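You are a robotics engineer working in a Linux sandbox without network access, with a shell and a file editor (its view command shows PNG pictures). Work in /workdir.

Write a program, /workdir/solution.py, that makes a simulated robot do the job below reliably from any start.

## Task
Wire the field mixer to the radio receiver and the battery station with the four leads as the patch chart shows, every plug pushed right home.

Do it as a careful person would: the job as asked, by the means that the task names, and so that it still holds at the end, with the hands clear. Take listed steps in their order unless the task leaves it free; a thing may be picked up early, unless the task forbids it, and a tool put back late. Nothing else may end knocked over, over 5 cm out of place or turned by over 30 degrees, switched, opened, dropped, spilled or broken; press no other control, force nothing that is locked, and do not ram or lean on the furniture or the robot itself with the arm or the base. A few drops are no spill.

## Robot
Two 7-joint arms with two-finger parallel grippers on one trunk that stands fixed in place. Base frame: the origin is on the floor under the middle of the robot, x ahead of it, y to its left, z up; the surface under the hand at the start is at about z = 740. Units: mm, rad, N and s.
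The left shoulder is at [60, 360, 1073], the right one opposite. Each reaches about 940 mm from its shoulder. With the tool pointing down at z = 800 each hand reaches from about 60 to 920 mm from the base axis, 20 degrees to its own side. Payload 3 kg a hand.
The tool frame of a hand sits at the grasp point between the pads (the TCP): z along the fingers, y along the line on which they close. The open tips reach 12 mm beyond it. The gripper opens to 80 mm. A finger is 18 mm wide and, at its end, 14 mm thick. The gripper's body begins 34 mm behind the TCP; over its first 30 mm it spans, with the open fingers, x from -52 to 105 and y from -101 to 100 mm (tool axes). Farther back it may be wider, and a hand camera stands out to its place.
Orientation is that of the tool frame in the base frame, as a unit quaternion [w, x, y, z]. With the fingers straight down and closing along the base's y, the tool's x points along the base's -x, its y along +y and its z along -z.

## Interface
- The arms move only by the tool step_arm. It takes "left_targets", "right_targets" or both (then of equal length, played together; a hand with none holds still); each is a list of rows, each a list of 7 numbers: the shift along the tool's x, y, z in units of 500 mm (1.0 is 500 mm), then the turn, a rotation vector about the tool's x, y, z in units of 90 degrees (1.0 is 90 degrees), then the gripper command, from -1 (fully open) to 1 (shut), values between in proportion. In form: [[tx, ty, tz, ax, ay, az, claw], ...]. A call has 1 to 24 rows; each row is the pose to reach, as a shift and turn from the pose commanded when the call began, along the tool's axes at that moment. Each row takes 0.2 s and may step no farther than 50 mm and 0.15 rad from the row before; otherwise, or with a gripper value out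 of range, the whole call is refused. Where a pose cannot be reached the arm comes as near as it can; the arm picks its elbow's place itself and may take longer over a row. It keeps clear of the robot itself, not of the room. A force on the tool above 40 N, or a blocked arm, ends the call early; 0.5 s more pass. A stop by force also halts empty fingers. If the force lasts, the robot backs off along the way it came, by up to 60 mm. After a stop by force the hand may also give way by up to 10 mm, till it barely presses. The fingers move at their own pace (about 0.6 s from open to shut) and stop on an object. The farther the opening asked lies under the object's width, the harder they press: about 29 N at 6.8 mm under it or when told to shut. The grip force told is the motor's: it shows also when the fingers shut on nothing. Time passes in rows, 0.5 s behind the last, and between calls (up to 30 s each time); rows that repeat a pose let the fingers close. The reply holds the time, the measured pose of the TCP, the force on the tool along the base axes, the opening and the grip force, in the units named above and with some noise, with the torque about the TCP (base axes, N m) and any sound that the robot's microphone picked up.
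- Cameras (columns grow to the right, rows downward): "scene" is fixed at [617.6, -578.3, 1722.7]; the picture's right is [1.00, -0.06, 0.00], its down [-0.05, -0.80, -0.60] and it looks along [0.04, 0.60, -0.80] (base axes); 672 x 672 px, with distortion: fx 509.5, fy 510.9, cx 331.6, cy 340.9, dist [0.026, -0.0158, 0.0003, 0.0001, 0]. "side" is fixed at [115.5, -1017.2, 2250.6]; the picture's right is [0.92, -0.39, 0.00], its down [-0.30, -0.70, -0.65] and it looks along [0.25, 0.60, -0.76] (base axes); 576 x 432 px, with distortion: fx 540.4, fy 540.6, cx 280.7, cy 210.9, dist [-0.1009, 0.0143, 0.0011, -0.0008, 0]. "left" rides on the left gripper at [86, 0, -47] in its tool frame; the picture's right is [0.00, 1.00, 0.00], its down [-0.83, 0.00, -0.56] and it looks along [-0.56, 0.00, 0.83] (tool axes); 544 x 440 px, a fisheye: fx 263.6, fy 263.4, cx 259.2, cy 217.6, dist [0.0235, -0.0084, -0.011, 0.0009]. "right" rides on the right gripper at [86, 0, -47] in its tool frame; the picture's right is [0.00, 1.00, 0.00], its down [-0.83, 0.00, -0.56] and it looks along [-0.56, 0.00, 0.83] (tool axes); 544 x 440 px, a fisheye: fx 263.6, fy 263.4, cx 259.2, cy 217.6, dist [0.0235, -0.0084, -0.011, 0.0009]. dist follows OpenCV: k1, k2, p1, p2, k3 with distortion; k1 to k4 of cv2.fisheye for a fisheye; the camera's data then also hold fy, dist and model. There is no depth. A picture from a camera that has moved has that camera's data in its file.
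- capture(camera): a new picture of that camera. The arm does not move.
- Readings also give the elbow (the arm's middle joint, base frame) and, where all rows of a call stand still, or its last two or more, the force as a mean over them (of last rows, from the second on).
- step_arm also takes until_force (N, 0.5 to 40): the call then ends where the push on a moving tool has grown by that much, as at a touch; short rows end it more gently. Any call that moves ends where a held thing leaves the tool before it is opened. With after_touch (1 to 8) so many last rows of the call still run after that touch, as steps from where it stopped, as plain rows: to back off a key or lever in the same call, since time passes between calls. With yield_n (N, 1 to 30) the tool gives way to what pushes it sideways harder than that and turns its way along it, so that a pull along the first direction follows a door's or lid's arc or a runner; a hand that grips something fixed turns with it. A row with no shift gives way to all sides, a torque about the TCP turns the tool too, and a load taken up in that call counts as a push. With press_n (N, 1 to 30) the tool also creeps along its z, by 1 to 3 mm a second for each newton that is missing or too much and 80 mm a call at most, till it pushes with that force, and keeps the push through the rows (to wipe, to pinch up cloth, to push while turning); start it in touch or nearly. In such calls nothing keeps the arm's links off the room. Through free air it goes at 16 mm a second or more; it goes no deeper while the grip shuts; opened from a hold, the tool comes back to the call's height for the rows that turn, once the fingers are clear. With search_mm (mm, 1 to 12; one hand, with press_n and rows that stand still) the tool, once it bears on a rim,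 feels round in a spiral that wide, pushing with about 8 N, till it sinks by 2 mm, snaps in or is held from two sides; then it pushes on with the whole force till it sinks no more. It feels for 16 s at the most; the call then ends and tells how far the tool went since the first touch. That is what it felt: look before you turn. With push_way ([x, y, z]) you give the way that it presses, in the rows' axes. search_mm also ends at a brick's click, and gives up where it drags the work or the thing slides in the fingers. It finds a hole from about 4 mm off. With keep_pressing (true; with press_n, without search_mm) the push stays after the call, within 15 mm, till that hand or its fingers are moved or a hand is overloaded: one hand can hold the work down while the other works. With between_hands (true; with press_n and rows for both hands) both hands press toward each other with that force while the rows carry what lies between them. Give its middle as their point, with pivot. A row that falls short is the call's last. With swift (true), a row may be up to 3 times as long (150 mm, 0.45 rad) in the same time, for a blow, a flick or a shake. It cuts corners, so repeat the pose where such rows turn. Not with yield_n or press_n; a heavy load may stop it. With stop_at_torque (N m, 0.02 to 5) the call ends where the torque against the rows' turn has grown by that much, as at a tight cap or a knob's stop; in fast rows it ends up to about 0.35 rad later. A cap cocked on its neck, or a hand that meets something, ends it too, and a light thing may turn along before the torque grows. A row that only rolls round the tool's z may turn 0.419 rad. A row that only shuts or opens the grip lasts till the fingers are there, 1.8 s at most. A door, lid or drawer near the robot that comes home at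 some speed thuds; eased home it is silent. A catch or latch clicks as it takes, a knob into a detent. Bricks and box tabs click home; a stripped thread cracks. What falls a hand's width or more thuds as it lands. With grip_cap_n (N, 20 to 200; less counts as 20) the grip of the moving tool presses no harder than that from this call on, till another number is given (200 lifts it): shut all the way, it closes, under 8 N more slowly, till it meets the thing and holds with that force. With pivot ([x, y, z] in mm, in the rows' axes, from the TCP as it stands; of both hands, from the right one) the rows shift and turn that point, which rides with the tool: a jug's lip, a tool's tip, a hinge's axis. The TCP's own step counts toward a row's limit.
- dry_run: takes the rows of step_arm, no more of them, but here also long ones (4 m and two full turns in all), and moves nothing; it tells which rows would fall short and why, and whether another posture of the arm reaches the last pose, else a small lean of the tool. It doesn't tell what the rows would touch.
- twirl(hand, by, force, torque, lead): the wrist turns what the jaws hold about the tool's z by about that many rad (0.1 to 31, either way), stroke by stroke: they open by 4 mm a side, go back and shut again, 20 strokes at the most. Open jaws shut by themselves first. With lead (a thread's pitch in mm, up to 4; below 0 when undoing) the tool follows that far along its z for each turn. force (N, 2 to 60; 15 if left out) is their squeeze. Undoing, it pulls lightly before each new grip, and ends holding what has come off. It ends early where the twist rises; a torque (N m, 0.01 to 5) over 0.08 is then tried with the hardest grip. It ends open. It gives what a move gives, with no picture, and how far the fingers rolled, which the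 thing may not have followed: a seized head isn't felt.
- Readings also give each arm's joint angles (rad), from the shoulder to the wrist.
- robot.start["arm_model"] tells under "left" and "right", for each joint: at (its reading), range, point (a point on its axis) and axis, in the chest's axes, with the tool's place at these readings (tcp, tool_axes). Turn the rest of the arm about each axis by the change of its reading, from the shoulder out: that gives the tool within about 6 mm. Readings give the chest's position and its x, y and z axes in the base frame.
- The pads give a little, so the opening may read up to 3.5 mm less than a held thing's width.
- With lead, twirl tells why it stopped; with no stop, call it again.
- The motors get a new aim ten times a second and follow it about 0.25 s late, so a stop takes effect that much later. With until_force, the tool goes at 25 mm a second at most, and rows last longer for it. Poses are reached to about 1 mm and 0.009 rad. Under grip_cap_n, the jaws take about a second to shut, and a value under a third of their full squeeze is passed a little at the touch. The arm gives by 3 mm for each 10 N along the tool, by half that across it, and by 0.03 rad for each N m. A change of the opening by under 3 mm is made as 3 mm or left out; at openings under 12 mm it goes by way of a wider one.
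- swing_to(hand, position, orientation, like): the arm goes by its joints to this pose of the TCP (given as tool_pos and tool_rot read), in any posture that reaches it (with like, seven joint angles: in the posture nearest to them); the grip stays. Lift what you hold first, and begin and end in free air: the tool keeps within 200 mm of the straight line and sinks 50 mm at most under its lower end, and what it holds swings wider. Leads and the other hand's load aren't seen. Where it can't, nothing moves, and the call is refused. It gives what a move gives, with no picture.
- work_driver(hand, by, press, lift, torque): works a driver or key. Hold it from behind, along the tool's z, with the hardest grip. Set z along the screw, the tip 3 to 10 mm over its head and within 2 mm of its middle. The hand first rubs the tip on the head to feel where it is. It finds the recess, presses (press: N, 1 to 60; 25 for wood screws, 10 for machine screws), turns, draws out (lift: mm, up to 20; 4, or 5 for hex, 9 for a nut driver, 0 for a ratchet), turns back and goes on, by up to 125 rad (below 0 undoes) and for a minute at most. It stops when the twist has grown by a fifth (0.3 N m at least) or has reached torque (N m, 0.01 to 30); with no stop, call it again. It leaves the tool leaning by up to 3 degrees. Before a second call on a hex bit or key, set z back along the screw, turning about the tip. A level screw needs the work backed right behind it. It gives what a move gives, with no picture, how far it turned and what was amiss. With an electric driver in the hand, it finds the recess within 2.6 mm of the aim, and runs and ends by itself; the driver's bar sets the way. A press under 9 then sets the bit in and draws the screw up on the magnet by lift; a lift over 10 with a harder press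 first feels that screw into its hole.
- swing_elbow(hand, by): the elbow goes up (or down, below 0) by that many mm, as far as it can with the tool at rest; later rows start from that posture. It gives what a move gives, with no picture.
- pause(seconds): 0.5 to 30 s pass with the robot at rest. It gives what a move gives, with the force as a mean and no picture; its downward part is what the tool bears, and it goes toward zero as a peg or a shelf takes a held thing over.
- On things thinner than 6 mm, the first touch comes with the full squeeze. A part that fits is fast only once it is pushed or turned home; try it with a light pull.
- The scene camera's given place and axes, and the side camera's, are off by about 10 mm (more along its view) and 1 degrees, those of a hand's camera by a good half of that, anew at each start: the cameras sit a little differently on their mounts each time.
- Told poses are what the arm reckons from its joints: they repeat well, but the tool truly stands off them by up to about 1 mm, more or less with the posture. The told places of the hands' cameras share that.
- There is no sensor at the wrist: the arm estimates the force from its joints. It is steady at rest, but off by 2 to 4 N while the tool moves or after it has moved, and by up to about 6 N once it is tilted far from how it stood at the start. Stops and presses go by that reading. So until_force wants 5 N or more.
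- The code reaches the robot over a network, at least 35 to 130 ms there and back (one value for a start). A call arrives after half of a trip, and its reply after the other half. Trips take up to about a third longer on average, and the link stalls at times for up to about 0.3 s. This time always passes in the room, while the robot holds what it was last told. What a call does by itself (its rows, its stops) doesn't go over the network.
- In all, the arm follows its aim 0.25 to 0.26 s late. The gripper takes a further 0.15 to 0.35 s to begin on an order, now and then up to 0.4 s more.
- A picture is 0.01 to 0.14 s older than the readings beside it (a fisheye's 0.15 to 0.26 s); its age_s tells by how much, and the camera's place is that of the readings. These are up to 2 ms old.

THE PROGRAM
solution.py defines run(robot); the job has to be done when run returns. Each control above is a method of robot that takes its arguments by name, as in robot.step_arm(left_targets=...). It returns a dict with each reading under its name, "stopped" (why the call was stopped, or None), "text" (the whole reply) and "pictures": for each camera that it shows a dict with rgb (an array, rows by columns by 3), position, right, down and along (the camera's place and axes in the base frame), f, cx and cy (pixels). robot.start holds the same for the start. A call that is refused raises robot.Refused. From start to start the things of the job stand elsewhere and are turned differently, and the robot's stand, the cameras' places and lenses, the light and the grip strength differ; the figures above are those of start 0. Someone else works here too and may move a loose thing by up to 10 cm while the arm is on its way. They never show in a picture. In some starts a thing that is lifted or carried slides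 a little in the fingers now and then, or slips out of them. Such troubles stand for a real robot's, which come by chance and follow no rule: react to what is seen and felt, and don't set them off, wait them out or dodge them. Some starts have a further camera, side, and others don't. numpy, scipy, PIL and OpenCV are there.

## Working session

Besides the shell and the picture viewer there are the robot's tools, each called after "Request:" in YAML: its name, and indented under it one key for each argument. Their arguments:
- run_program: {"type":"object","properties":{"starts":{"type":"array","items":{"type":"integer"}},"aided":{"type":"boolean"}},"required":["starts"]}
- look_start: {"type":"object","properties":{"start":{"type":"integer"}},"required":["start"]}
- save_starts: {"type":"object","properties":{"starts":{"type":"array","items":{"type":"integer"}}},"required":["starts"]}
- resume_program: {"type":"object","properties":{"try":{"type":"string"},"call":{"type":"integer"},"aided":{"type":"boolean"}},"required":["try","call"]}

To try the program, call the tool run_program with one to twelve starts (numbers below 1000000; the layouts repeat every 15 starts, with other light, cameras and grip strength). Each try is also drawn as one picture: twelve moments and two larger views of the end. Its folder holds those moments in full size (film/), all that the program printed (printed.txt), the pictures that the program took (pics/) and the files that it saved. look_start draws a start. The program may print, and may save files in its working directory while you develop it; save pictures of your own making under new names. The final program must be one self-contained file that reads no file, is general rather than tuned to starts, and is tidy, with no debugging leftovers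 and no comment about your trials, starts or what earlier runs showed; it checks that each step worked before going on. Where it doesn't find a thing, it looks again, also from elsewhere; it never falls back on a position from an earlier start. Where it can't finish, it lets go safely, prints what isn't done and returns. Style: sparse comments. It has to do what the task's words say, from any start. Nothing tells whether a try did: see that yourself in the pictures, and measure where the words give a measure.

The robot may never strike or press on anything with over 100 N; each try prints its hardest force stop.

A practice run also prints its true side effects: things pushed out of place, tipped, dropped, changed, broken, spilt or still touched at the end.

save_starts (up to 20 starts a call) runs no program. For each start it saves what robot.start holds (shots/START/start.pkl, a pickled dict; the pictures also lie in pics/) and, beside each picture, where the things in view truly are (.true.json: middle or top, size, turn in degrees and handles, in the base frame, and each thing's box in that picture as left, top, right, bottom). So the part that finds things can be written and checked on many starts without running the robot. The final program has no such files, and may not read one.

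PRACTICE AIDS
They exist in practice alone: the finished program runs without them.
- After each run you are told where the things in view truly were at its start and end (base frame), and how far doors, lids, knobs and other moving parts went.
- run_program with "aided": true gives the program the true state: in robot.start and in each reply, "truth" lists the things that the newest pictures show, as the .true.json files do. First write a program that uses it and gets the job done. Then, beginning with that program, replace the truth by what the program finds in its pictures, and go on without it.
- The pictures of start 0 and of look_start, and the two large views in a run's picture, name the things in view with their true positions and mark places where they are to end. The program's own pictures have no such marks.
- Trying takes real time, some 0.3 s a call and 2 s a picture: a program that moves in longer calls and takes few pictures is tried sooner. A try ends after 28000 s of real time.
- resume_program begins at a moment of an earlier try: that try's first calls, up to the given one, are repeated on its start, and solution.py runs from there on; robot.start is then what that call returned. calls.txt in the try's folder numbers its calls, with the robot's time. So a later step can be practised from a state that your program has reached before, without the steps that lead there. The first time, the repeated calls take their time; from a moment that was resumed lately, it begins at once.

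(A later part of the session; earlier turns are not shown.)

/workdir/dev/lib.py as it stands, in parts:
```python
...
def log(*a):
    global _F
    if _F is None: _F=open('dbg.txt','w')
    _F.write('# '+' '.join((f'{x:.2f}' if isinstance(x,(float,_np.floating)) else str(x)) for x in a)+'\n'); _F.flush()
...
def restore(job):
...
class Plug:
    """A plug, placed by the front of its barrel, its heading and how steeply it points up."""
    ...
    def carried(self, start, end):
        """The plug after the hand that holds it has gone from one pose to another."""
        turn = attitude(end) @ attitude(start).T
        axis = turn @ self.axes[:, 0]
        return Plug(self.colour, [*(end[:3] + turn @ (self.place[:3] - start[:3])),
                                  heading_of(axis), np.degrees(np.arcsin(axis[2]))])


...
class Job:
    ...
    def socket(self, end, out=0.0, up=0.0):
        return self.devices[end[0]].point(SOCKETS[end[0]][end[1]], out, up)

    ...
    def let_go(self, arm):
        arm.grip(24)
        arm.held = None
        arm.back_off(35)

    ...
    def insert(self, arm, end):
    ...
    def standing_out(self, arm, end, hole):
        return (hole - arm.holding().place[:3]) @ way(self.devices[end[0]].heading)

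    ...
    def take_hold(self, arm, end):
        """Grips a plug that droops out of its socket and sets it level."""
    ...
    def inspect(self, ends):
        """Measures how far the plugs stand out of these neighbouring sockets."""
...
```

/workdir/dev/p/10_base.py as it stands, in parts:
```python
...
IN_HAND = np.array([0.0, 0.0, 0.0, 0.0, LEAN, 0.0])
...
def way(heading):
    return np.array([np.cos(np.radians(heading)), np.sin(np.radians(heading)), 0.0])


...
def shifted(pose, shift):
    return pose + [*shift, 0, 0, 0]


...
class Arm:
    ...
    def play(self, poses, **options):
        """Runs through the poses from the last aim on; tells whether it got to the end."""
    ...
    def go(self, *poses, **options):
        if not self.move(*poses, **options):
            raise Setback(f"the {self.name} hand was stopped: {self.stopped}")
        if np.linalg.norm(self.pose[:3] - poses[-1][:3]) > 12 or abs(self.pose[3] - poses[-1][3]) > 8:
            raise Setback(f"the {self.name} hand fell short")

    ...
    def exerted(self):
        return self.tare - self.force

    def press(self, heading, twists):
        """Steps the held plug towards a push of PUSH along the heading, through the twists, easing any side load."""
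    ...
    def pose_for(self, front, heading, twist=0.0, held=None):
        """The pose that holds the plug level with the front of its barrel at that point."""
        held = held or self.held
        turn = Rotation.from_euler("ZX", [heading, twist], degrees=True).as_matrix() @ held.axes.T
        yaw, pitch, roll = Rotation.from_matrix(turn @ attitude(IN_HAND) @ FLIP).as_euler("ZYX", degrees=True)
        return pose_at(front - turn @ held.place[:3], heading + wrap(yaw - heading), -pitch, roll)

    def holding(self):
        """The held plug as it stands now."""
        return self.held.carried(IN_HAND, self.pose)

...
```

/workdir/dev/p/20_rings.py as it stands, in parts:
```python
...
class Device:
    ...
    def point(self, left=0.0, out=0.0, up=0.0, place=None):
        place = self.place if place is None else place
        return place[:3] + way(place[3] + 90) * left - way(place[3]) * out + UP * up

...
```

```bash
cd /workdir/runs/032_start31; grep '^#' dbg.txt | grep -v -e '# pic' -e '# push' -e '# hole' | cut -c1-190; grep -n -B1 -A1 swing calls.txt | head -20; grep '^t' dbg.txt | sed -n 5,10p | cut -c1-260
```

```text
# dev [739.38 205.84 790.55  -2.98] 6 [[739.8, 206.5, -3.0]]
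# held [20.95  0.52 -5.9  -0.17  1.65] share 0.94 rise 1.11 tilt 0.65 12.40 [(array([-0.18,  0.67,  0.33]), 90)]
# ----- 17 1 9.00
# result 11.6/8/0.7 11.5/3/0.8 10.8/9/1.7 10.4/7/1.4 10.0/8/1.4 9.7/8/1.3 9.6/8/1.4 9.6/8/1.7 9.3/7/1.7 8.7/7/1.6 8.2/7/1.6 8.3/11/2.2 8.3/7/1.6 8.1/7/1.9 [ 7.3  0.9 -0.3]
# dev [739.73 206.25 790.38  -3.11] 6 [[740.8, 206.5, -3.0]]
# held [20.95  0.57 -7.5   0.12  1.65] share 1.00 rise -0.49 tilt 0.65 12.40 [(array([-2.49,  0.45, -0.42]), 90)]
# ----- 8.40 2 9.00
# result 9.2/2/0.7 8.5/9/1.8 8.3/2/1.7 6.9/8/2.2 6.4/5/2.1 4.4/3/1.3 2.0/1/0.7 0.1/3/1.0 -2.4/1/0.3 -4.0/2/0.8* [2.2 0.6 0.9]
# dev [740.02 206.39 790.87  -3.04] 6 [[740.8, 206.5, -3.0]]
# held [20.94  0.88 -8.01  0.46  2.84] share 1.00 rise -0.39 tilt 1.84 12.40 [(array([-3.29,  0.32, -0.32]), 90)]
# ----- 17 1 8.00
# result 24.4/0/-0.2 21.9/-0/-0.5 19.9/-1/-0.1 17.5/2/-0.0 16.1/3/0.4 15.4/6/1.1 14.4/6/0.8 14.0/6/1.0 13.2/6/0.9 12.7/10/0.9 11.3/-1/-1.0 10.4/6/0.6 9.2/4/0.1 8.1/4/0.2 [ 3.7 -2.8 -0.6]
# dev [740.48 206.66 790.68  -3.26] 6 [[740.8, 206.5, -3.0]]
# held [20.89  0.6  -8.2   0.02  5.53] share 0.94 rise 0.83 tilt 4.53 12.40 [(array([-5.15,  0.11, -0.77]), 92)]
# ----- 17 1 10.50
67-67 103.9 s step_arm
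68:68 105.2 s swing_to
69-69 106.0 s step_arm
t 103.9 l [659.8  504.5  796.7   -2.87   7.58  -0.04] e[ 0.  -0.2  0.1] F[ 1.8  1.1 -0.5] op 12.4 q[-39, 38, 23, 116, -28, 24, 1] 
t 105.2 r [ 480.5  -499.9  1050.2     0.     -0.23    0.  ] e[0.5 0.1 0.2] F[ 0.3  0.7 -0.5] op 80.0 q[-19, -17, 0, 140, 0, 57, -19] 
t 106.0 r [ 480.2  -499.9  1050.      0.     -0.11    0.  ] e[0.2 0.1 0. ] F[ 0.1  0.8 -0.4] op 80.0 q[-19, -17, 1, 140, 0, 57, -19] 
t 109.5 l [571.2  294.8  889.9   -3.    20.17  -0.17] e[-1.76  0.1  -0.74] F[0.5 0.8 0. ] op 12.4 q[-22, 11, 24, 145, -34, 6, 31] 
t 112.1 l [660.2  310.1  786.8   -3.02   8.02   0.44] e[ 0.48 -0.01  0.11] F[ 0.8  2.2 -0.4] op 12.4 q[-19, 37, 21, 118, -35, 22, 26] 
t 113.5 l [680.9  310.   796.2   -2.74   8.15  -0.26] e[-0.87  0.36 -0.55] F[-0.1  1.2  0.4] op 12.4 q[-20, 38, 23, 114, -32, 25, 24] 
```

```bash
cd /workdir/dev; grep -B2 -A1 "passed its limit" ../runs/032_start31/dbg.txt | cut -c1-200; cat > t_x.py <<'E'
VARIANTS = [(7, 2, 10.0), (14, 1, 10.5), (7, 2, 11.5), (4, 3, 10.5), (7, 2, 10.0), (14, 1, 10.5), (7, 2, 11.5), (4, 3, 10.5)]
def work_home(self, arm, end, hole):
    global PUSH
    dev = self.devices[end[0]]; inward = way(dev.heading)
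    A, n, PUSH = VARIANTS.pop(0); log("-----", A, n, PUSH)
    def gap(): return self.standing_out(arm, end, hole)
    cycle = ([A / 2, A, A / 2, 0, -A / 2, -A, -A / 2, 0] if A > 10 else [A, 0, -A, 0]) * n
    row = []; snapped = 0
    for k in range(14):
        arm.press(dev.heading, cycle)
        row.append(f"{gap():.1f}/{arm.exerted() @ inward:.0f}/{(arm.aim - arm.pose)[:3] @ inward:.1f}" + "*" * ("snap" in arm.text))
        snapped += snapped > 0 or "snap" in arm.text
        if snapped > 2 or gap() < -5: break
    log("result", " ".join(row), arm.exerted())
    PUSH = 10
    arm.play([arm.pose_for(arm.holding().point(0.5), dev.heading)] * 2)
    self.let_go(arm)
    self.inspect([end]); self.take_hold(arm, end)
    hole = self.socket(end)
    for _ in range(20):
        if gap() > 36: break
        front = arm.held.carried(IN_HAND, arm.aim).place[:3]
        arm.play([arm.pose_for(front - inward * (k + 1) * (0.5 if gap() < 12 else 1.5), dev.heading, t) for k, t in enumerate([6, 0, -6, 0] * 2)])
    arm.go(shifted(arm.pose, -inward * 30))
Job.work_home = work_home
def run(robot):
    job = restore(Job(robot))
    arm = job.left
    arm.width = 0
    arm.held = Plug("red", [20.96, 0, -6.14, 0, 0])
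    arm.go(shifted(arm.pose, [-40, 0, 0]), step=10)
    while VARIANTS:
        job.insert(arm, ("mixer", "IN 1"))
E
python build.py debug 14:31 41 t_x.py
```

```text
t 341.7 l [725.6  308.9  798.5   -3.44   3.44   0.1 ] e[-1.55  0.29 -1.15] F[-8.1  2.1 -0.2] op 12.4 q[3, 41, 1, 102, -1, 34, 2] 
t 344.3 l [727.4  308.9  798.4   -3.44   3.44  -0.13] e[-0.27  0.24 -1.27] F[-3.8  1.8 -2.8] op 12.4 q[3, 41, 1, 101, -1, 34, 2] 
t 346.2 l [728.9  311.9  798.4   -2.8    3.78 -12.89] e[ 0.35  3.19 -1.1 ] F[ 2.5  2.4 -3.8] op 12.4 q[-8, 43, 12, 101, 9, 34, -11] ['stopped in row 7 (left hand): the force on the tool passed its lim
```

Request:
resume_program:
  try: "015_start31"
  call: 66
  aided: true

```text
start 31: the program ran to its end; ended at 655 s after 336 calls; force stops 0; side effects: wr red lead a is still touched; picture: runs/033_start31/film.png
truly, at the start (base frame, mm): red lead middle [669.0, 849.0, 743.0]; red plug middle [667.0, 717.0, 747.0], turned 4.0 degrees; red plug middle [708.0, 722.0, 747.0], turned 8.0 degrees; blue lead middle [572.0, 807.0, 743.0]; blue plug middle [581.0, 667.0, 747.0], turned 4.0 degrees; blue plug middle [628.0, 695.0, 747.0], turned 7.0 degrees; yellow lead middle [882.0, -381.0, 743.0]; yellow plug middle [896.0, -257.0, 746.0], turned 165.0 degrees; yellow plug middle [936.0, -268.0, 746.0], turned 165.0 degrees; white lead middle [790.0, -412.0, 743.0]; white plug middle [724.0, -308.0, 746.0], turned -157.0 degrees; white plug middle [763.0, -292.0, 746.0], turned -157.0 degrees
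truly, at the end (base frame, mm): red lead middle [506.0, 271.0, 753.0]; red plug middle [679.0, 312.0, 791.0], turned 145.0 degrees; red plug middle [332.0, 344.0, 747.0], turned -114.0 degrees; blue lead middle [572.0, 807.0, 743.0]; blue plug middle [581.0, 667.0, 747.0], turned 4.0 degrees; blue plug middle [628.0, 695.0, 747.0], turned 7.0 degrees; yellow lead middle [882.0, -381.0, 743.0]; yellow plug middle [896.0, -257.0, 746.0], turned 165.0 degrees; yellow plug middle [936.0, -268.0, 746.0], turned 165.0 degrees; white lead middle [790.0, -412.0, 743.0]; white plug middle [724.0, -308.0, 746.0], turned -157.0 degrees; white plug middle [763.0, -292.0, 746.0], turned -157.0 degrees; work board middle [705.0, 208.0, 745.0], turned -93.0 degrees; field mixer middle [791.0, 205.0, 793.0], turned -94.0 degrees; radio receiver middle [803.0, 459.0, 826.0], turned -93.0 degrees; patch chart middle [1023.0, 240.0, 873.0], turned -89.0 degrees
```

```bash
cd /workdir/runs/033_start31; grep '^#' dbg.txt | grep -v -e '# pic' -e '# push' -e '# hole' | cut -c1-190
```

```text
# dev [738.98 206.37 790.57  -2.85] 6 [[739.8, 206.5, -3.0]]
# held [20.96  0.34 -6.09 -0.3   1.12] share 1.00 rise 0.63 tilt 0.12 12.40 [(array([ 0.53,  0.58, -0.37]), 90)]
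# ----- 7 2 10.00
# result 10.2/6/1.8 9.7/7/2.3 9.0/10/2.5 7.1/2/0.7 5.1/3/1.1 2.7/3/0.6 0.7/5/0.7 -1.0/0/0.3* -1.9/8/1.9 -2.6/7/1.9 [7.4 0.8 0.3]
# gap red 0.01 share 0.91 true [-0.5]
# dev [739.92 207.24 790.44  -3.19] 5 [[740.8, 206.5, -3.0]]
# levelled [-0.4 -0.2 -1.2] [(array([ 0.57, -0.29,  0.5 ]), 90)]
# dev [740.07 207.01 790.41  -3.37] 6 [[740.8, 206.5, -3.0]]
# held [21.97  0.41 -2.98 -0.55  2.56] share 0.94 rise 2.01 tilt 1.24 12.40 [(array([ 0.16, -0.12,  1.17]), 91)]
# ----- 14 1 10.50
# result 9.9/7/1.5 7.9/5/0.6 5.8/2/0.1 3.6/0/0.4 1.2/5/0.5 -0.6/2/0.2* -1.0/7/2.2 -1.7/10/2.6 [ 9.4 -2.2 -2.2]
# gap red 0.47 share 0.94 true [0.5]
# dev [740.49 207.37 790.6   -3.47] 5 [[740.8, 206.5, -3.0]]
# levelled [-0.2 -0.1  0.1] [(array([-0.11,  0.52,  0.38]), 90)]
# dev [740.42 207.41 790.7   -3.51] 6 [[740.8, 206.5, -3.0]]
# held [22.    0.47 -3.38 -0.64  1.8 ] share 0.94 rise 1.24 tilt 0.36 12.40 [(array([-0.02, -0.45,  0.61]), 90)]
# ----- 7 2 11.50
# result 10.7/5/1.7 9.8/8/2.9 6.3/3/0.3 4.0/5/0.6 1.8/3/0.2 -0.7/3/0.3* -1.1/11/2.2 -1.3/10/2.2 [9.6 1.2 1.3]
# gap red 0.16 share 0.94 true [0.2]
# dev [740.84 207.79 790.34  -3.62] 5 [[741.8, 208.4, -4.0]]
# levelled [-1.5  0.4 -0.2] [(array([-0.08,  0.08,  0.53]), 90)]
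# dev [740.86 207.28 790.4   -3.7 ] 6 [[741.8, 208.4, -4.0]]
# held [21.3   0.53 -3.62  0.41  2.75] share 0.94 rise 1.87 tilt 0.99 12.40 [(array([ 0.15, -0.6 ,  0.86]), 91)]
# ----- 4 3 10.50
# result 10.4/5/1.2 8.4/7/0.7 6.7/3/0.1 5.0/4/0.4 2.9/4/0.2 0.6/2/-0.3* -0.5/4/1.0 -0.7/10/2.6 [10.3 -1.8 -1.2]
# gap red 0.35 share 0.91 true [-0.4]
# dev [741.2  207.77 790.34  -3.7 ] 5 [[741.8, 207.4, -4.0]]
# levelled [ 0.6  0.2 -0.3] [(array([-0.29,  0.1 ,  0.54]), 90)]
# dev [741.14 207.36 790.58  -3.77] 6 [[741.8, 208.4, -4.0]]
# held [21.91  0.51 -3.08 -0.05  2.51] share 0.88 rise 1.68 tilt 1.18 12.40 [(array([ 0.01,  0.22, -0.06]), 91)]
# ----- 7 2 10.00
# result 10.4/8/2.2 9.8/8/2.3 9.5/6/2.4 6.5/2/0.6 4.3/2/0.8 2.0/4/0.6 -0.2/4/0.3* -0.9/5/1.2 -1.3/11/2.2 [10.7  1.5 -2.5]
# gap red 0.39 share 0.94 true [0.0]
# dev [741.42 207.92 790.35  -3.78] 5 [[741.8, 208.4, -4.0]]
# levelled [ 0.5  0.7 -0.3] [(array([0.4 , 0.05, 0.46]), 90)]
# dev [741.64 207.66 790.45  -3.93] 6 [[741.8, 208.4, -4.0]]
# held [21.74  0.61 -3.96  0.44  1.85] share 0.94 rise 1.44 tilt 0.52 12.40 [(array([ 0.49, -0.01,  1.16]), 90)]
# ----- 14 1 10.50
# result 11.7/7/1.4 10.9/10/1.7 10.5/7/1.5 10.1/8/1.9 8.2/5/1.0 6.3/3/0.6 4.2/4/0.5 1.8/1/0.0 -0.5/5/0.2* -1.1/8/1.3 -1.3/10/1.8 [ 9.5 -0.8 -1.1]
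# gap red 0.29 share 0.94 true [-0.2]
# dev [741.94 207.9  790.23  -3.91] 5 [[742.8, 208.4, -4.0]]
# levelled [-0.1  1.   0. ] [(array([0.53, 0.  , 0.81]), 90)]
# dev [741.65 207.91 790.5   -3.98] 6 [[742.8, 208.4, -4.0]]
# held [21.72  0.31 -4.23 -0.58  1.59] share 0.94 rise 1.16 tilt 0.15 12.40 [(array([ 0.66, -0.09,  0.48]), 90)]
# ----- 7 2 11.50
# result 10.8/7/1.5 10.1/7/2.0 7.1/4/0.4 4.8/4/0.3 2.7/5/0.4 0.5/4/0.1* -0.8/4/1.0 -1.3/10/2.5 [10.   0.2 -2.3]
# gap red 0.40 share 0.97 true [0.3]
# dev [742.19 208.36 790.41  -4.07] 5 [[742.8, 208.4, -4.0]]
# levelled [-1.5 -1.  -0.1] [(array([ 0.15, -0.34,  0.57]), 90)]
# dev [742.03 208.19 790.91  -4.13] 6 [[742.8, 208.4, -4.0]]
# held [22.51  0.31 -3.56 -0.27  2.12] share 0.94 rise 1.82 tilt 0.68 12.40 [(array([0.59, 0.51, 1.14]), 90)]
# ----- 4 3 10.50
# result 9.5/4/1.4 6.8/3/0.7 4.2/1/0.3 1.8/2/0.4 0.2/4/1.2* -0.1/10/2.8 -0.5/9/2.5 [ 8.7 -0.5 -2.4]
# gap red 0.46 share 0.91 true [-0.2]
# dev [742.65 208.23 790.3   -4.12] 5 [[742.8, 208.4, -4.0]]
# levelled [ 0.2  0.2 -0.7] [(array([ 0.67, -0.34,  0.55]), 90)]
```

```bash
cd /workdir/dev; wc -l p/*.py; cat p/00_dbg.py; cat p/10_base.py
```

```text
   56 p/00_dbg.py
  267 p/10_base.py
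  159 p/20_rings.py
   46 p/30_chart.py
  143 p/40_plugs.py
  460 p/50_job.py
 1131 total
import pickle as _pk, time as _tm, numpy as _np
_np.set_printoptions(precision=2, suppress=True, linewidth=220)
_LOG=[]; _F=None; _CALLS=[0]; TRUTH={}
def log(*a):
    global _F
    if _F is None: _F=open('dbg.txt','w')
    _F.write('# '+' '.join((f'{x:.2f}' if isinstance(x,(float,_np.floating)) else str(x)) for x in a)+'\n'); _F.flush()
def log_read(arm,reply):
    global _F
    if _F is None: _F=open('dbg.txt','w')
    ex=[l[:110] for l in reply.get('text','').split('\n') if l and not l.startswith(('t:','stops so far','left_','right_','chest','left joints','right joints'))]
    _F.write(f"t {reply.get('t')} {arm.name[0]} {arm.pose} e{(arm.pose-arm.aim)[:3]} F{arm.force} op {arm.opening} q{_np.degrees(reply[arm.name+'_joint angles']).round().astype(int).tolist()} {ex or ''}\n"); _F.flush()
def log_picture(arm,reply,tag,cam=None):
    cam=cam or arm.name
    TRUTH['now']=reply.get('truth')
    e=dict(tag=tag,cam=cam,pic=reply['pictures'][cam],pose=arm.pose.copy(),mount=arm.mount.copy(),white=arm.white.copy(),truth=reply.get('truth'),opening=arm.opening)
    with open('log.pk','ab') as f: _pk.dump(e,f)
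    _LOG.append(tag); log('pic',len(_LOG)-1,tag,cam)
def outside(arm,tag,cam='scene'):
    log_picture(arm,arm.robot.capture(camera=cam),tag,cam)
def truth(name):
    return [t for t in (TRUTH.get('now') or []) if t['name']==name]
def _plugs(colour): return truth(colour+' plug')
def true_plugs(colour): return [(t['centre'],t['tilt']) for t in _plugs(colour)]
def true_offset(plug):
    mid=plug.point((plug.kind.pin-40)/2)
    return [((_np.array(t['centre'])-mid)@plug.axes,t['tilt']) for t in _plugs(plug.colour) if _np.linalg.norm(t['centre']-mid)<30]
_FULL={'mixer':('field mixer',48.3),'receiver':('radio receiver',47.2),'station':('battery station',49.2)}
def true_device(d):
    return [(_np.array(t['centre'])-way(t['yaw']+90)*_FULL[d.name][1])[:2].round(1).tolist()+[t['yaw']+90] for t in truth(_FULL[d.name][0])]
def true_gap(colour,hole):
    return [round(float(hole[0]-t['centre'][0]+(KINDS[colour].pin-40)/2),1) for t in _plugs(colour) if _np.linalg.norm(t['centre']-hole)<45]
MISAIM={}; CAP=dict(setbacks=5,time=1200)
RESUME=None
class _Count:
    def __init__(s,r): s._r=r; s.start=r.start; s.Refused=r.Refused
    def __getattr__(s,n):
        f=getattr(s._r,n)
        def g(*a,**k): _CALLS[0]+=1; return f(*a,**k)
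        return g
def snapshot(job,name,args):
    log('=====',name,[a for a in args if isinstance(a,(str,tuple))],'call',_CALLS[0])
    arm=lambda a:dict(mount=a.mount,told_mount=a.told_mount,white=a.white,aim=a.aim,width=a.width,held=a.held and (a.held.colour,a.held.place))
    d=dict(call=_CALLS[0],left=arm(job.left),right=arm(job.right),board=job.board and job.board.place,devices={n:d.place for n,d in job.devices.items()},
           clues={c:(a.name,p) for c,(a,p) in job.clues.items()},rest={k:v for k,v in vars(job).items() if k not in('left','right','board','devices','clues','mishaps')})
    with open('state.pk','ab') as f: _pk.dump(d,f)
    if job.setbacks>=CAP['setbacks'] or max(job.left.time,job.right.time)>CAP['time']: print('debug cap'); raise SystemExit
def restore(job):
    job.left.robot=job.right.robot=_Count(job.left.robot)
    if RESUME:
        d=_pk.loads(RESUME); _CALLS[0]=d['call']
        for a in (job.left,job.right):
            vars(a).update(d[a.name]); a.held=a.held and Plug(*a.held); a.read(a.robot.start); a.aim=a.pose
        job.board=None if d['board'] is None else Device('mixer',d['board']); job.devices={n:Device(n,p) for n,p in d['devices'].items()}
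        job.clues={c:(getattr(job,a),p) for c,(a,p) in d['clues'].items()}; vars(job).update(d['rest'])
    return job
"""Wires the field mixer to the radio receiver and the battery station as the patch chart shows.

Lengths are in mm and angles in degrees. A pose is (x, y, z, heading, lean, roll): heading is the
way a held plug points, lean tips the hand back from it, and roll turns the hand about it.
"""
import collections
import itertools

import cv2
import numpy as np
from scipy import ndimage
from scipy.optimize import least_squares
from scipy.spatial.transform import Rotation

UP = np.array([0.0, 0.0, 1.0])
FLIP = np.diag([-1.0, 1.0, -1.0])
TABLE = 740.0
BOARD_THICKNESS = 11.0
SOCKET_HEIGHT = 51.0
RING_RADIUS, RING_SCORE = 10.6, 0.2

# Sockets from left to right, as on the chart, each with its offset from the middle of the face.
SOCKETS = {
    "receiver": {"A": 35.0, "B": -35.0},
    "mixer": {"IN 1": 100.0, "IN 2": 60.0, "IN 3": 20.0, "IN 4": -20.0, "TC": -60.0, "DC": -100.0},
    "station": {"TC": 35.0, "DC": -35.0},
}
DEVICE_OFFSETS = {"receiver": 260.0, "mixer": 0.0, "station": -250.0}

# Mixes are weights of red, green and blue that are all high on that colour alone.
Kind = collections.namedtuple("Kind", "radius pin_radius pin mixes")
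KINDS = {
    "white": Kind(6.0, 2.75, 10.0, ((0.0, 0.0, 0.6), (0.6, 0.0, 0.0))),
    "yellow": Kind(6.0, 1.75, 14.0, ((-0.8, 1.7, -0.9), (0.0, 1.0, -1.0))),
    "blue": Kind(7.0, 3.2, 30.0, ((0.0, -2.2, 2.2), (-1.8, 0.0, 1.8))),
    "red": Kind(7.0, 3.2, 30.0, ((1.7, -4.25, 2.55), (1.9, -1.9, 0.0))),
}
BARREL, BOOT_RADIUS = 30.0, 3.5
HOME_GAP = 1.8
# A push of this many N doesn't shove a device; twisting lets the plug slip past the socket's spring under it.
PUSH, TWIST = 10.0, 12.0

LEAN, RAKE_LEAN = 8.0, -25.0
GRIP_BACK = 22.0
IN_HAND = np.array([0.0, 0.0, 0.0, 0.0, LEAN, 0.0])
TRAVEL_HEIGHT = 960.0
TIME_LIMIT = 2700.0
LOOKOUTS = ((520, 720), (690, -310), (480, 420), (480, 130), (480, -80), (430, -330), (720, 700), (380, 750))


class Setback(Exception):
    """A step did not work out."""


def way(heading):
    return np.array([np.cos(np.radians(heading)), np.sin(np.radians(heading)), 0.0])


def heading_of(vector):
    return np.degrees(np.arctan2(vector[1], vector[0]))


def wrap(angle):
    return (angle + 180.0) % 360.0 - 180.0


def pose_at(point, heading, lean=0.0, roll=0.0):
    return np.array([*point, heading, lean, roll], float)


def shifted(pose, shift):
    return pose + [*shift, 0, 0, 0]


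def fingertip_drop(lean):
    """How far the fingers' lowest corner lies under the TCP."""
    return 12 * np.cos(np.radians(lean)) + 9 * abs(np.sin(np.radians(lean)))


def camera_axes(picture):
    u, _, v = np.linalg.svd(np.array([picture["right"], picture["down"], picture["along"]]).T)
    return u @ v


def attitude(pose):
    return Rotation.from_euler("ZYX", [pose[3], -pose[4], pose[5]], degrees=True).as_matrix() @ FLIP


class View:
    """A hand camera's picture; mount holds the camera's shift from the TCP and a correction of its axes."""

    def __init__(self, picture, mount, white, pose):
        self.picture, self.mount, self.pose = picture, mount, pose
        self.rgb = (picture["rgb"] / white).astype(np.float32)
        self.gray = self.rgb.mean(2)
        self.told = camera_axes(picture)

    def frame(self, mount=None):
        mount = self.mount if mount is None else mount
        return self.pose[:3] + self.told @ mount[:3], self.told @ Rotation.from_rotvec(mount[3:]).as_matrix()

    def project(self, points, mount=None):
        eye, axes = self.frame(mount)
        q, lens = (points - eye) @ axes, self.picture
        r = np.hypot(q[..., 0], q[..., 1]) + 1e-9
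        angle = np.arctan2(r, q[..., 2])
        near = np.minimum(angle, 1.25) ** 2
        gain = angle * (1 + sum(k * near ** (i + 1) for i, k in enumerate(lens["dist"]))) / r
        return np.stack([lens["f"] * gain * q[..., 0] + lens["cx"], lens["fy"] * gain * q[..., 1] + lens["cy"]], -1)

    def amount(self, colour):
        return np.maximum((self.rgb @ np.float32(KINDS[colour].mixes).T).min(2), 0)

    def sample(self, image, points):
        return cv2.remap(image, self.project(points).astype(np.float32), None, cv2.INTER_CUBIC)


class Arm:
    def __init__(self, robot, name):
        self.robot, self.name = robot, name
        self.side = 1 if name == "left" else -1
        self.shoulder = np.array(robot.start["arm_model"][name]["point"][0]) + robot.start["chest position"]
        self.aim, self.held, self.tare = np.zeros(6), None, np.zeros(3)
        self.read(robot.start)
        self.aim, self.width = self.pose, min(80.0, self.opening)
        picture = robot.start["pictures"][name]
        self.told_mount = np.r_[camera_axes(picture).T @ (picture["position"] - self.pose[:3]), 0, 0, 0]
        self.mount, self.white = self.told_mount.copy(), np.full(3, 105.0)

    def read(self, reply):
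        w, *xyz = reply[self.name + "_tool_rot"]
        turn = Rotation.from_matrix(Rotation.from_quat([*xyz, w]).as_matrix() @ FLIP)
        heading, pitch, roll = turn.as_euler("ZYX", degrees=True)
        self.pose = pose_at(reply[self.name + "_tool_pos"], self.aim[3] + wrap(heading - self.aim[3]), -pitch, roll)
        self.force = np.array(reply[self.name + "_ft_force"], float)
        self.joints = np.degrees(reply[self.name + "_joint angles"])
        self.opening, self.time = reply[self.name + "_opening"], reply["t"]
        self.stopped, self.text = reply.get("stopped"), reply.get("text", "")
        log_read(self, reply)  #DBG

    def play(self, poses, **options):
        """Runs through the poses from the last aim on; tells whether it got to the end."""
        for first in range(0, len(poses), 24):
            part, axes = poses[first:first + 24], attitude(self.aim)
            rows = [[*(axes.T @ (pose[:3] - self.aim[:3]) / 500),
                     *(Rotation.from_matrix(axes.T @ attitude(pose)).as_rotvec() / (np.pi / 2)),
                     1 - self.width / 40] for pose in part]
            reply = self.robot.step_arm(**{self.name + "_targets": np.array(rows).tolist()}, **options)
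            self.aim = (self.aim + part[-1]) / 2 if reply["stopped"] else part[-1]
            self.read(reply)
            if self.stopped or "press_n" in options:
                self.aim = self.pose
            if self.stopped:
                return False
        return True

    def path(self, start, end, step=45.0, eased=False):
        change = end - start
        count = max(1, np.linalg.norm(change[:3]) / step, np.abs(change[3:]).sum() / 8)
        share = np.linspace(0, 1, int(np.ceil(count * (np.pi / 2 if eased else 1))) + 1)[1:]
        if eased:
            share = (1 - np.cos(np.pi * share)) / 2
        return [start + change * s for s in share]

    def move(self, *poses, step=45.0, eased=False, settle=0, **options):
        """Moves through free air, from the measured pose on."""
        self.aim = self.pose
        rows = []
        for start, end in zip((self.aim, *poses), poses):
            rows += self.path(start, end, step, eased)
        return self.play(rows + rows[-1:] * settle, **options)

    def go(self, *poses, **options):
        if not self.move(*poses, **options):
            raise Setback(f"the {self.name} hand was stopped: {self.stopped}")
        if np.linalg.norm(self.pose[:3] - poses[-1][:3]) > 12 or abs(self.pose[3] - poses[-1][3]) > 8:
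            raise Setback(f"the {self.name} hand fell short")

    def swing(self, pose):
        """Goes to a pose in free air by the joints, with the elbow up; straight moves alone let it wander off."""
        bearing = heading_of(pose[:3] - self.shoulder)
        like = np.radians([-self.side * bearing, 20, 0, 115, 0, 50, self.side * (pose[3] - bearing)])
        turn = np.roll(Rotation.from_matrix(attitude(pose)).as_quat(), 1)
        try:
            reply = self.robot.swing_to(hand=self.name, position=pose[:3].tolist(), orientation=turn.tolist(), like=like.tolist())
        except self.robot.Refused as refusal:  #DBG
            log("swing refused", refusal); return self.go(pose)  #DBG
        except self.robot.Refused:
            return self.go(pose)
        self.aim = pose
        self.read(reply)
        if self.stopped:
            raise Setback(f"the {self.name} hand was stopped: {self.stopped}")

    def grip(self, width):
        self.width = width
        self.play([self.aim])

    def lower(self, pose):
        """Feels its way down till the fingertips touch what lies under the pose, then eases them off it."""
        self.go(shifted(pose, UP * 22), settle=1)
        if not any(self.move(shifted(pose, UP * 5), step=4, until_force=8) for _ in range(2)):
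            raise Setback(f"something is under the {self.name} hand's fingers")
        self.tare = self.force
        for depth in (-2, 0.5, 3, 5.5, 8):
            self.play([shifted(pose, -UP * depth)] * 3)
            log("push down", depth, self.pose[2] - pose[2], self.exerted())  #DBG
            if self.stopped or self.exerted()[2] < -4 and self.pose[2] - self.aim[2] > 1.3:
                break
        touch = self.pose[2] - pose[2]
        self.play([shifted(pose, UP * (touch + 1.2))] * 2)
        log("lower", touch, self.pose - pose, self.force, (self.stopped or "")[:70])  #DBG
        return self.pose[2] - pose[2] - touch

    def exerted(self):
        return self.tare - self.force

    def press(self, heading, twists):
        """Steps the held plug towards a push of PUSH along the heading, through the twists, easing any side load."""
        along, exerted = way(heading), self.exerted()
        aside = along * (exerted @ along) - exerted
        aside *= (exerted @ along > 3.5) * np.clip(1 - 1 / (np.linalg.norm(aside) + 1e-9), 0, 1)
        step = along * np.clip((PUSH - exerted @ along) / 3.5, -1, 2.5) + np.clip(aside / 4, -1, 1)
        front = self.held.carried(IN_HAND, self.aim).place[:3]
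        shares = np.linspace(0, 1, len(twists) + 1)[1:]
        rows = [self.pose_for(front + step * share, heading, twist) for share, twist in zip(shares, twists)]
        return self.play(rows + rows[-1:] * 2)

    def back_off(self, distance):
        """Draws the fingers back along their length."""
        self.go(shifted(self.pose, -distance * attitude(self.pose)[:, 2]), step=15)

    def spare_reach(self, pose):
        """How much farther out the wrist could go at that pose."""
        axis = attitude(pose)[:, 2]
        wrist = pose[:3] - 207 * axis - self.shoulder
        outward = wrist - axis * (wrist @ axis)
        return 719 - np.linalg.norm(wrist - 88 * outward / np.linalg.norm(outward))

    def within_reach(self, pose, spare=15):
        inward = -way(heading_of(pose[:3] - self.shoulder))
        while self.spare_reach(pose) < spare:
            pose = shifted(pose, inward * 4)
        return pose

    def nearest_heading(self, point, heading):
        """The heading, or the nearest to it, that the wrist can turn to at that point."""
        middle = heading_of(point - self.shoulder) - 45 * self.side
        return middle + np.clip(wrap(heading - middle), -155, 155)

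    def pose_for(self, front, heading, twist=0.0, held=None):
        """The pose that holds the plug level with the front of its barrel at that point."""
        held = held or self.held
        turn = Rotation.from_euler("ZX", [heading, twist], degrees=True).as_matrix() @ held.axes.T
        yaw, pitch, roll = Rotation.from_matrix(turn @ attitude(IN_HAND) @ FLIP).as_euler("ZYX", degrees=True)
        return pose_at(front - turn @ held.place[:3], heading + wrap(yaw - heading), -pitch, roll)

    def holding(self):
        """The held plug as it stands now."""
        return self.held.carried(IN_HAND, self.pose)

    def look(self, tag=""):
        reply = self.robot.capture(camera=self.name)
        log_picture(self, reply, tag)  #DBG
        return View(reply["pictures"][self.name], self.mount, self.white, self.pose)
```

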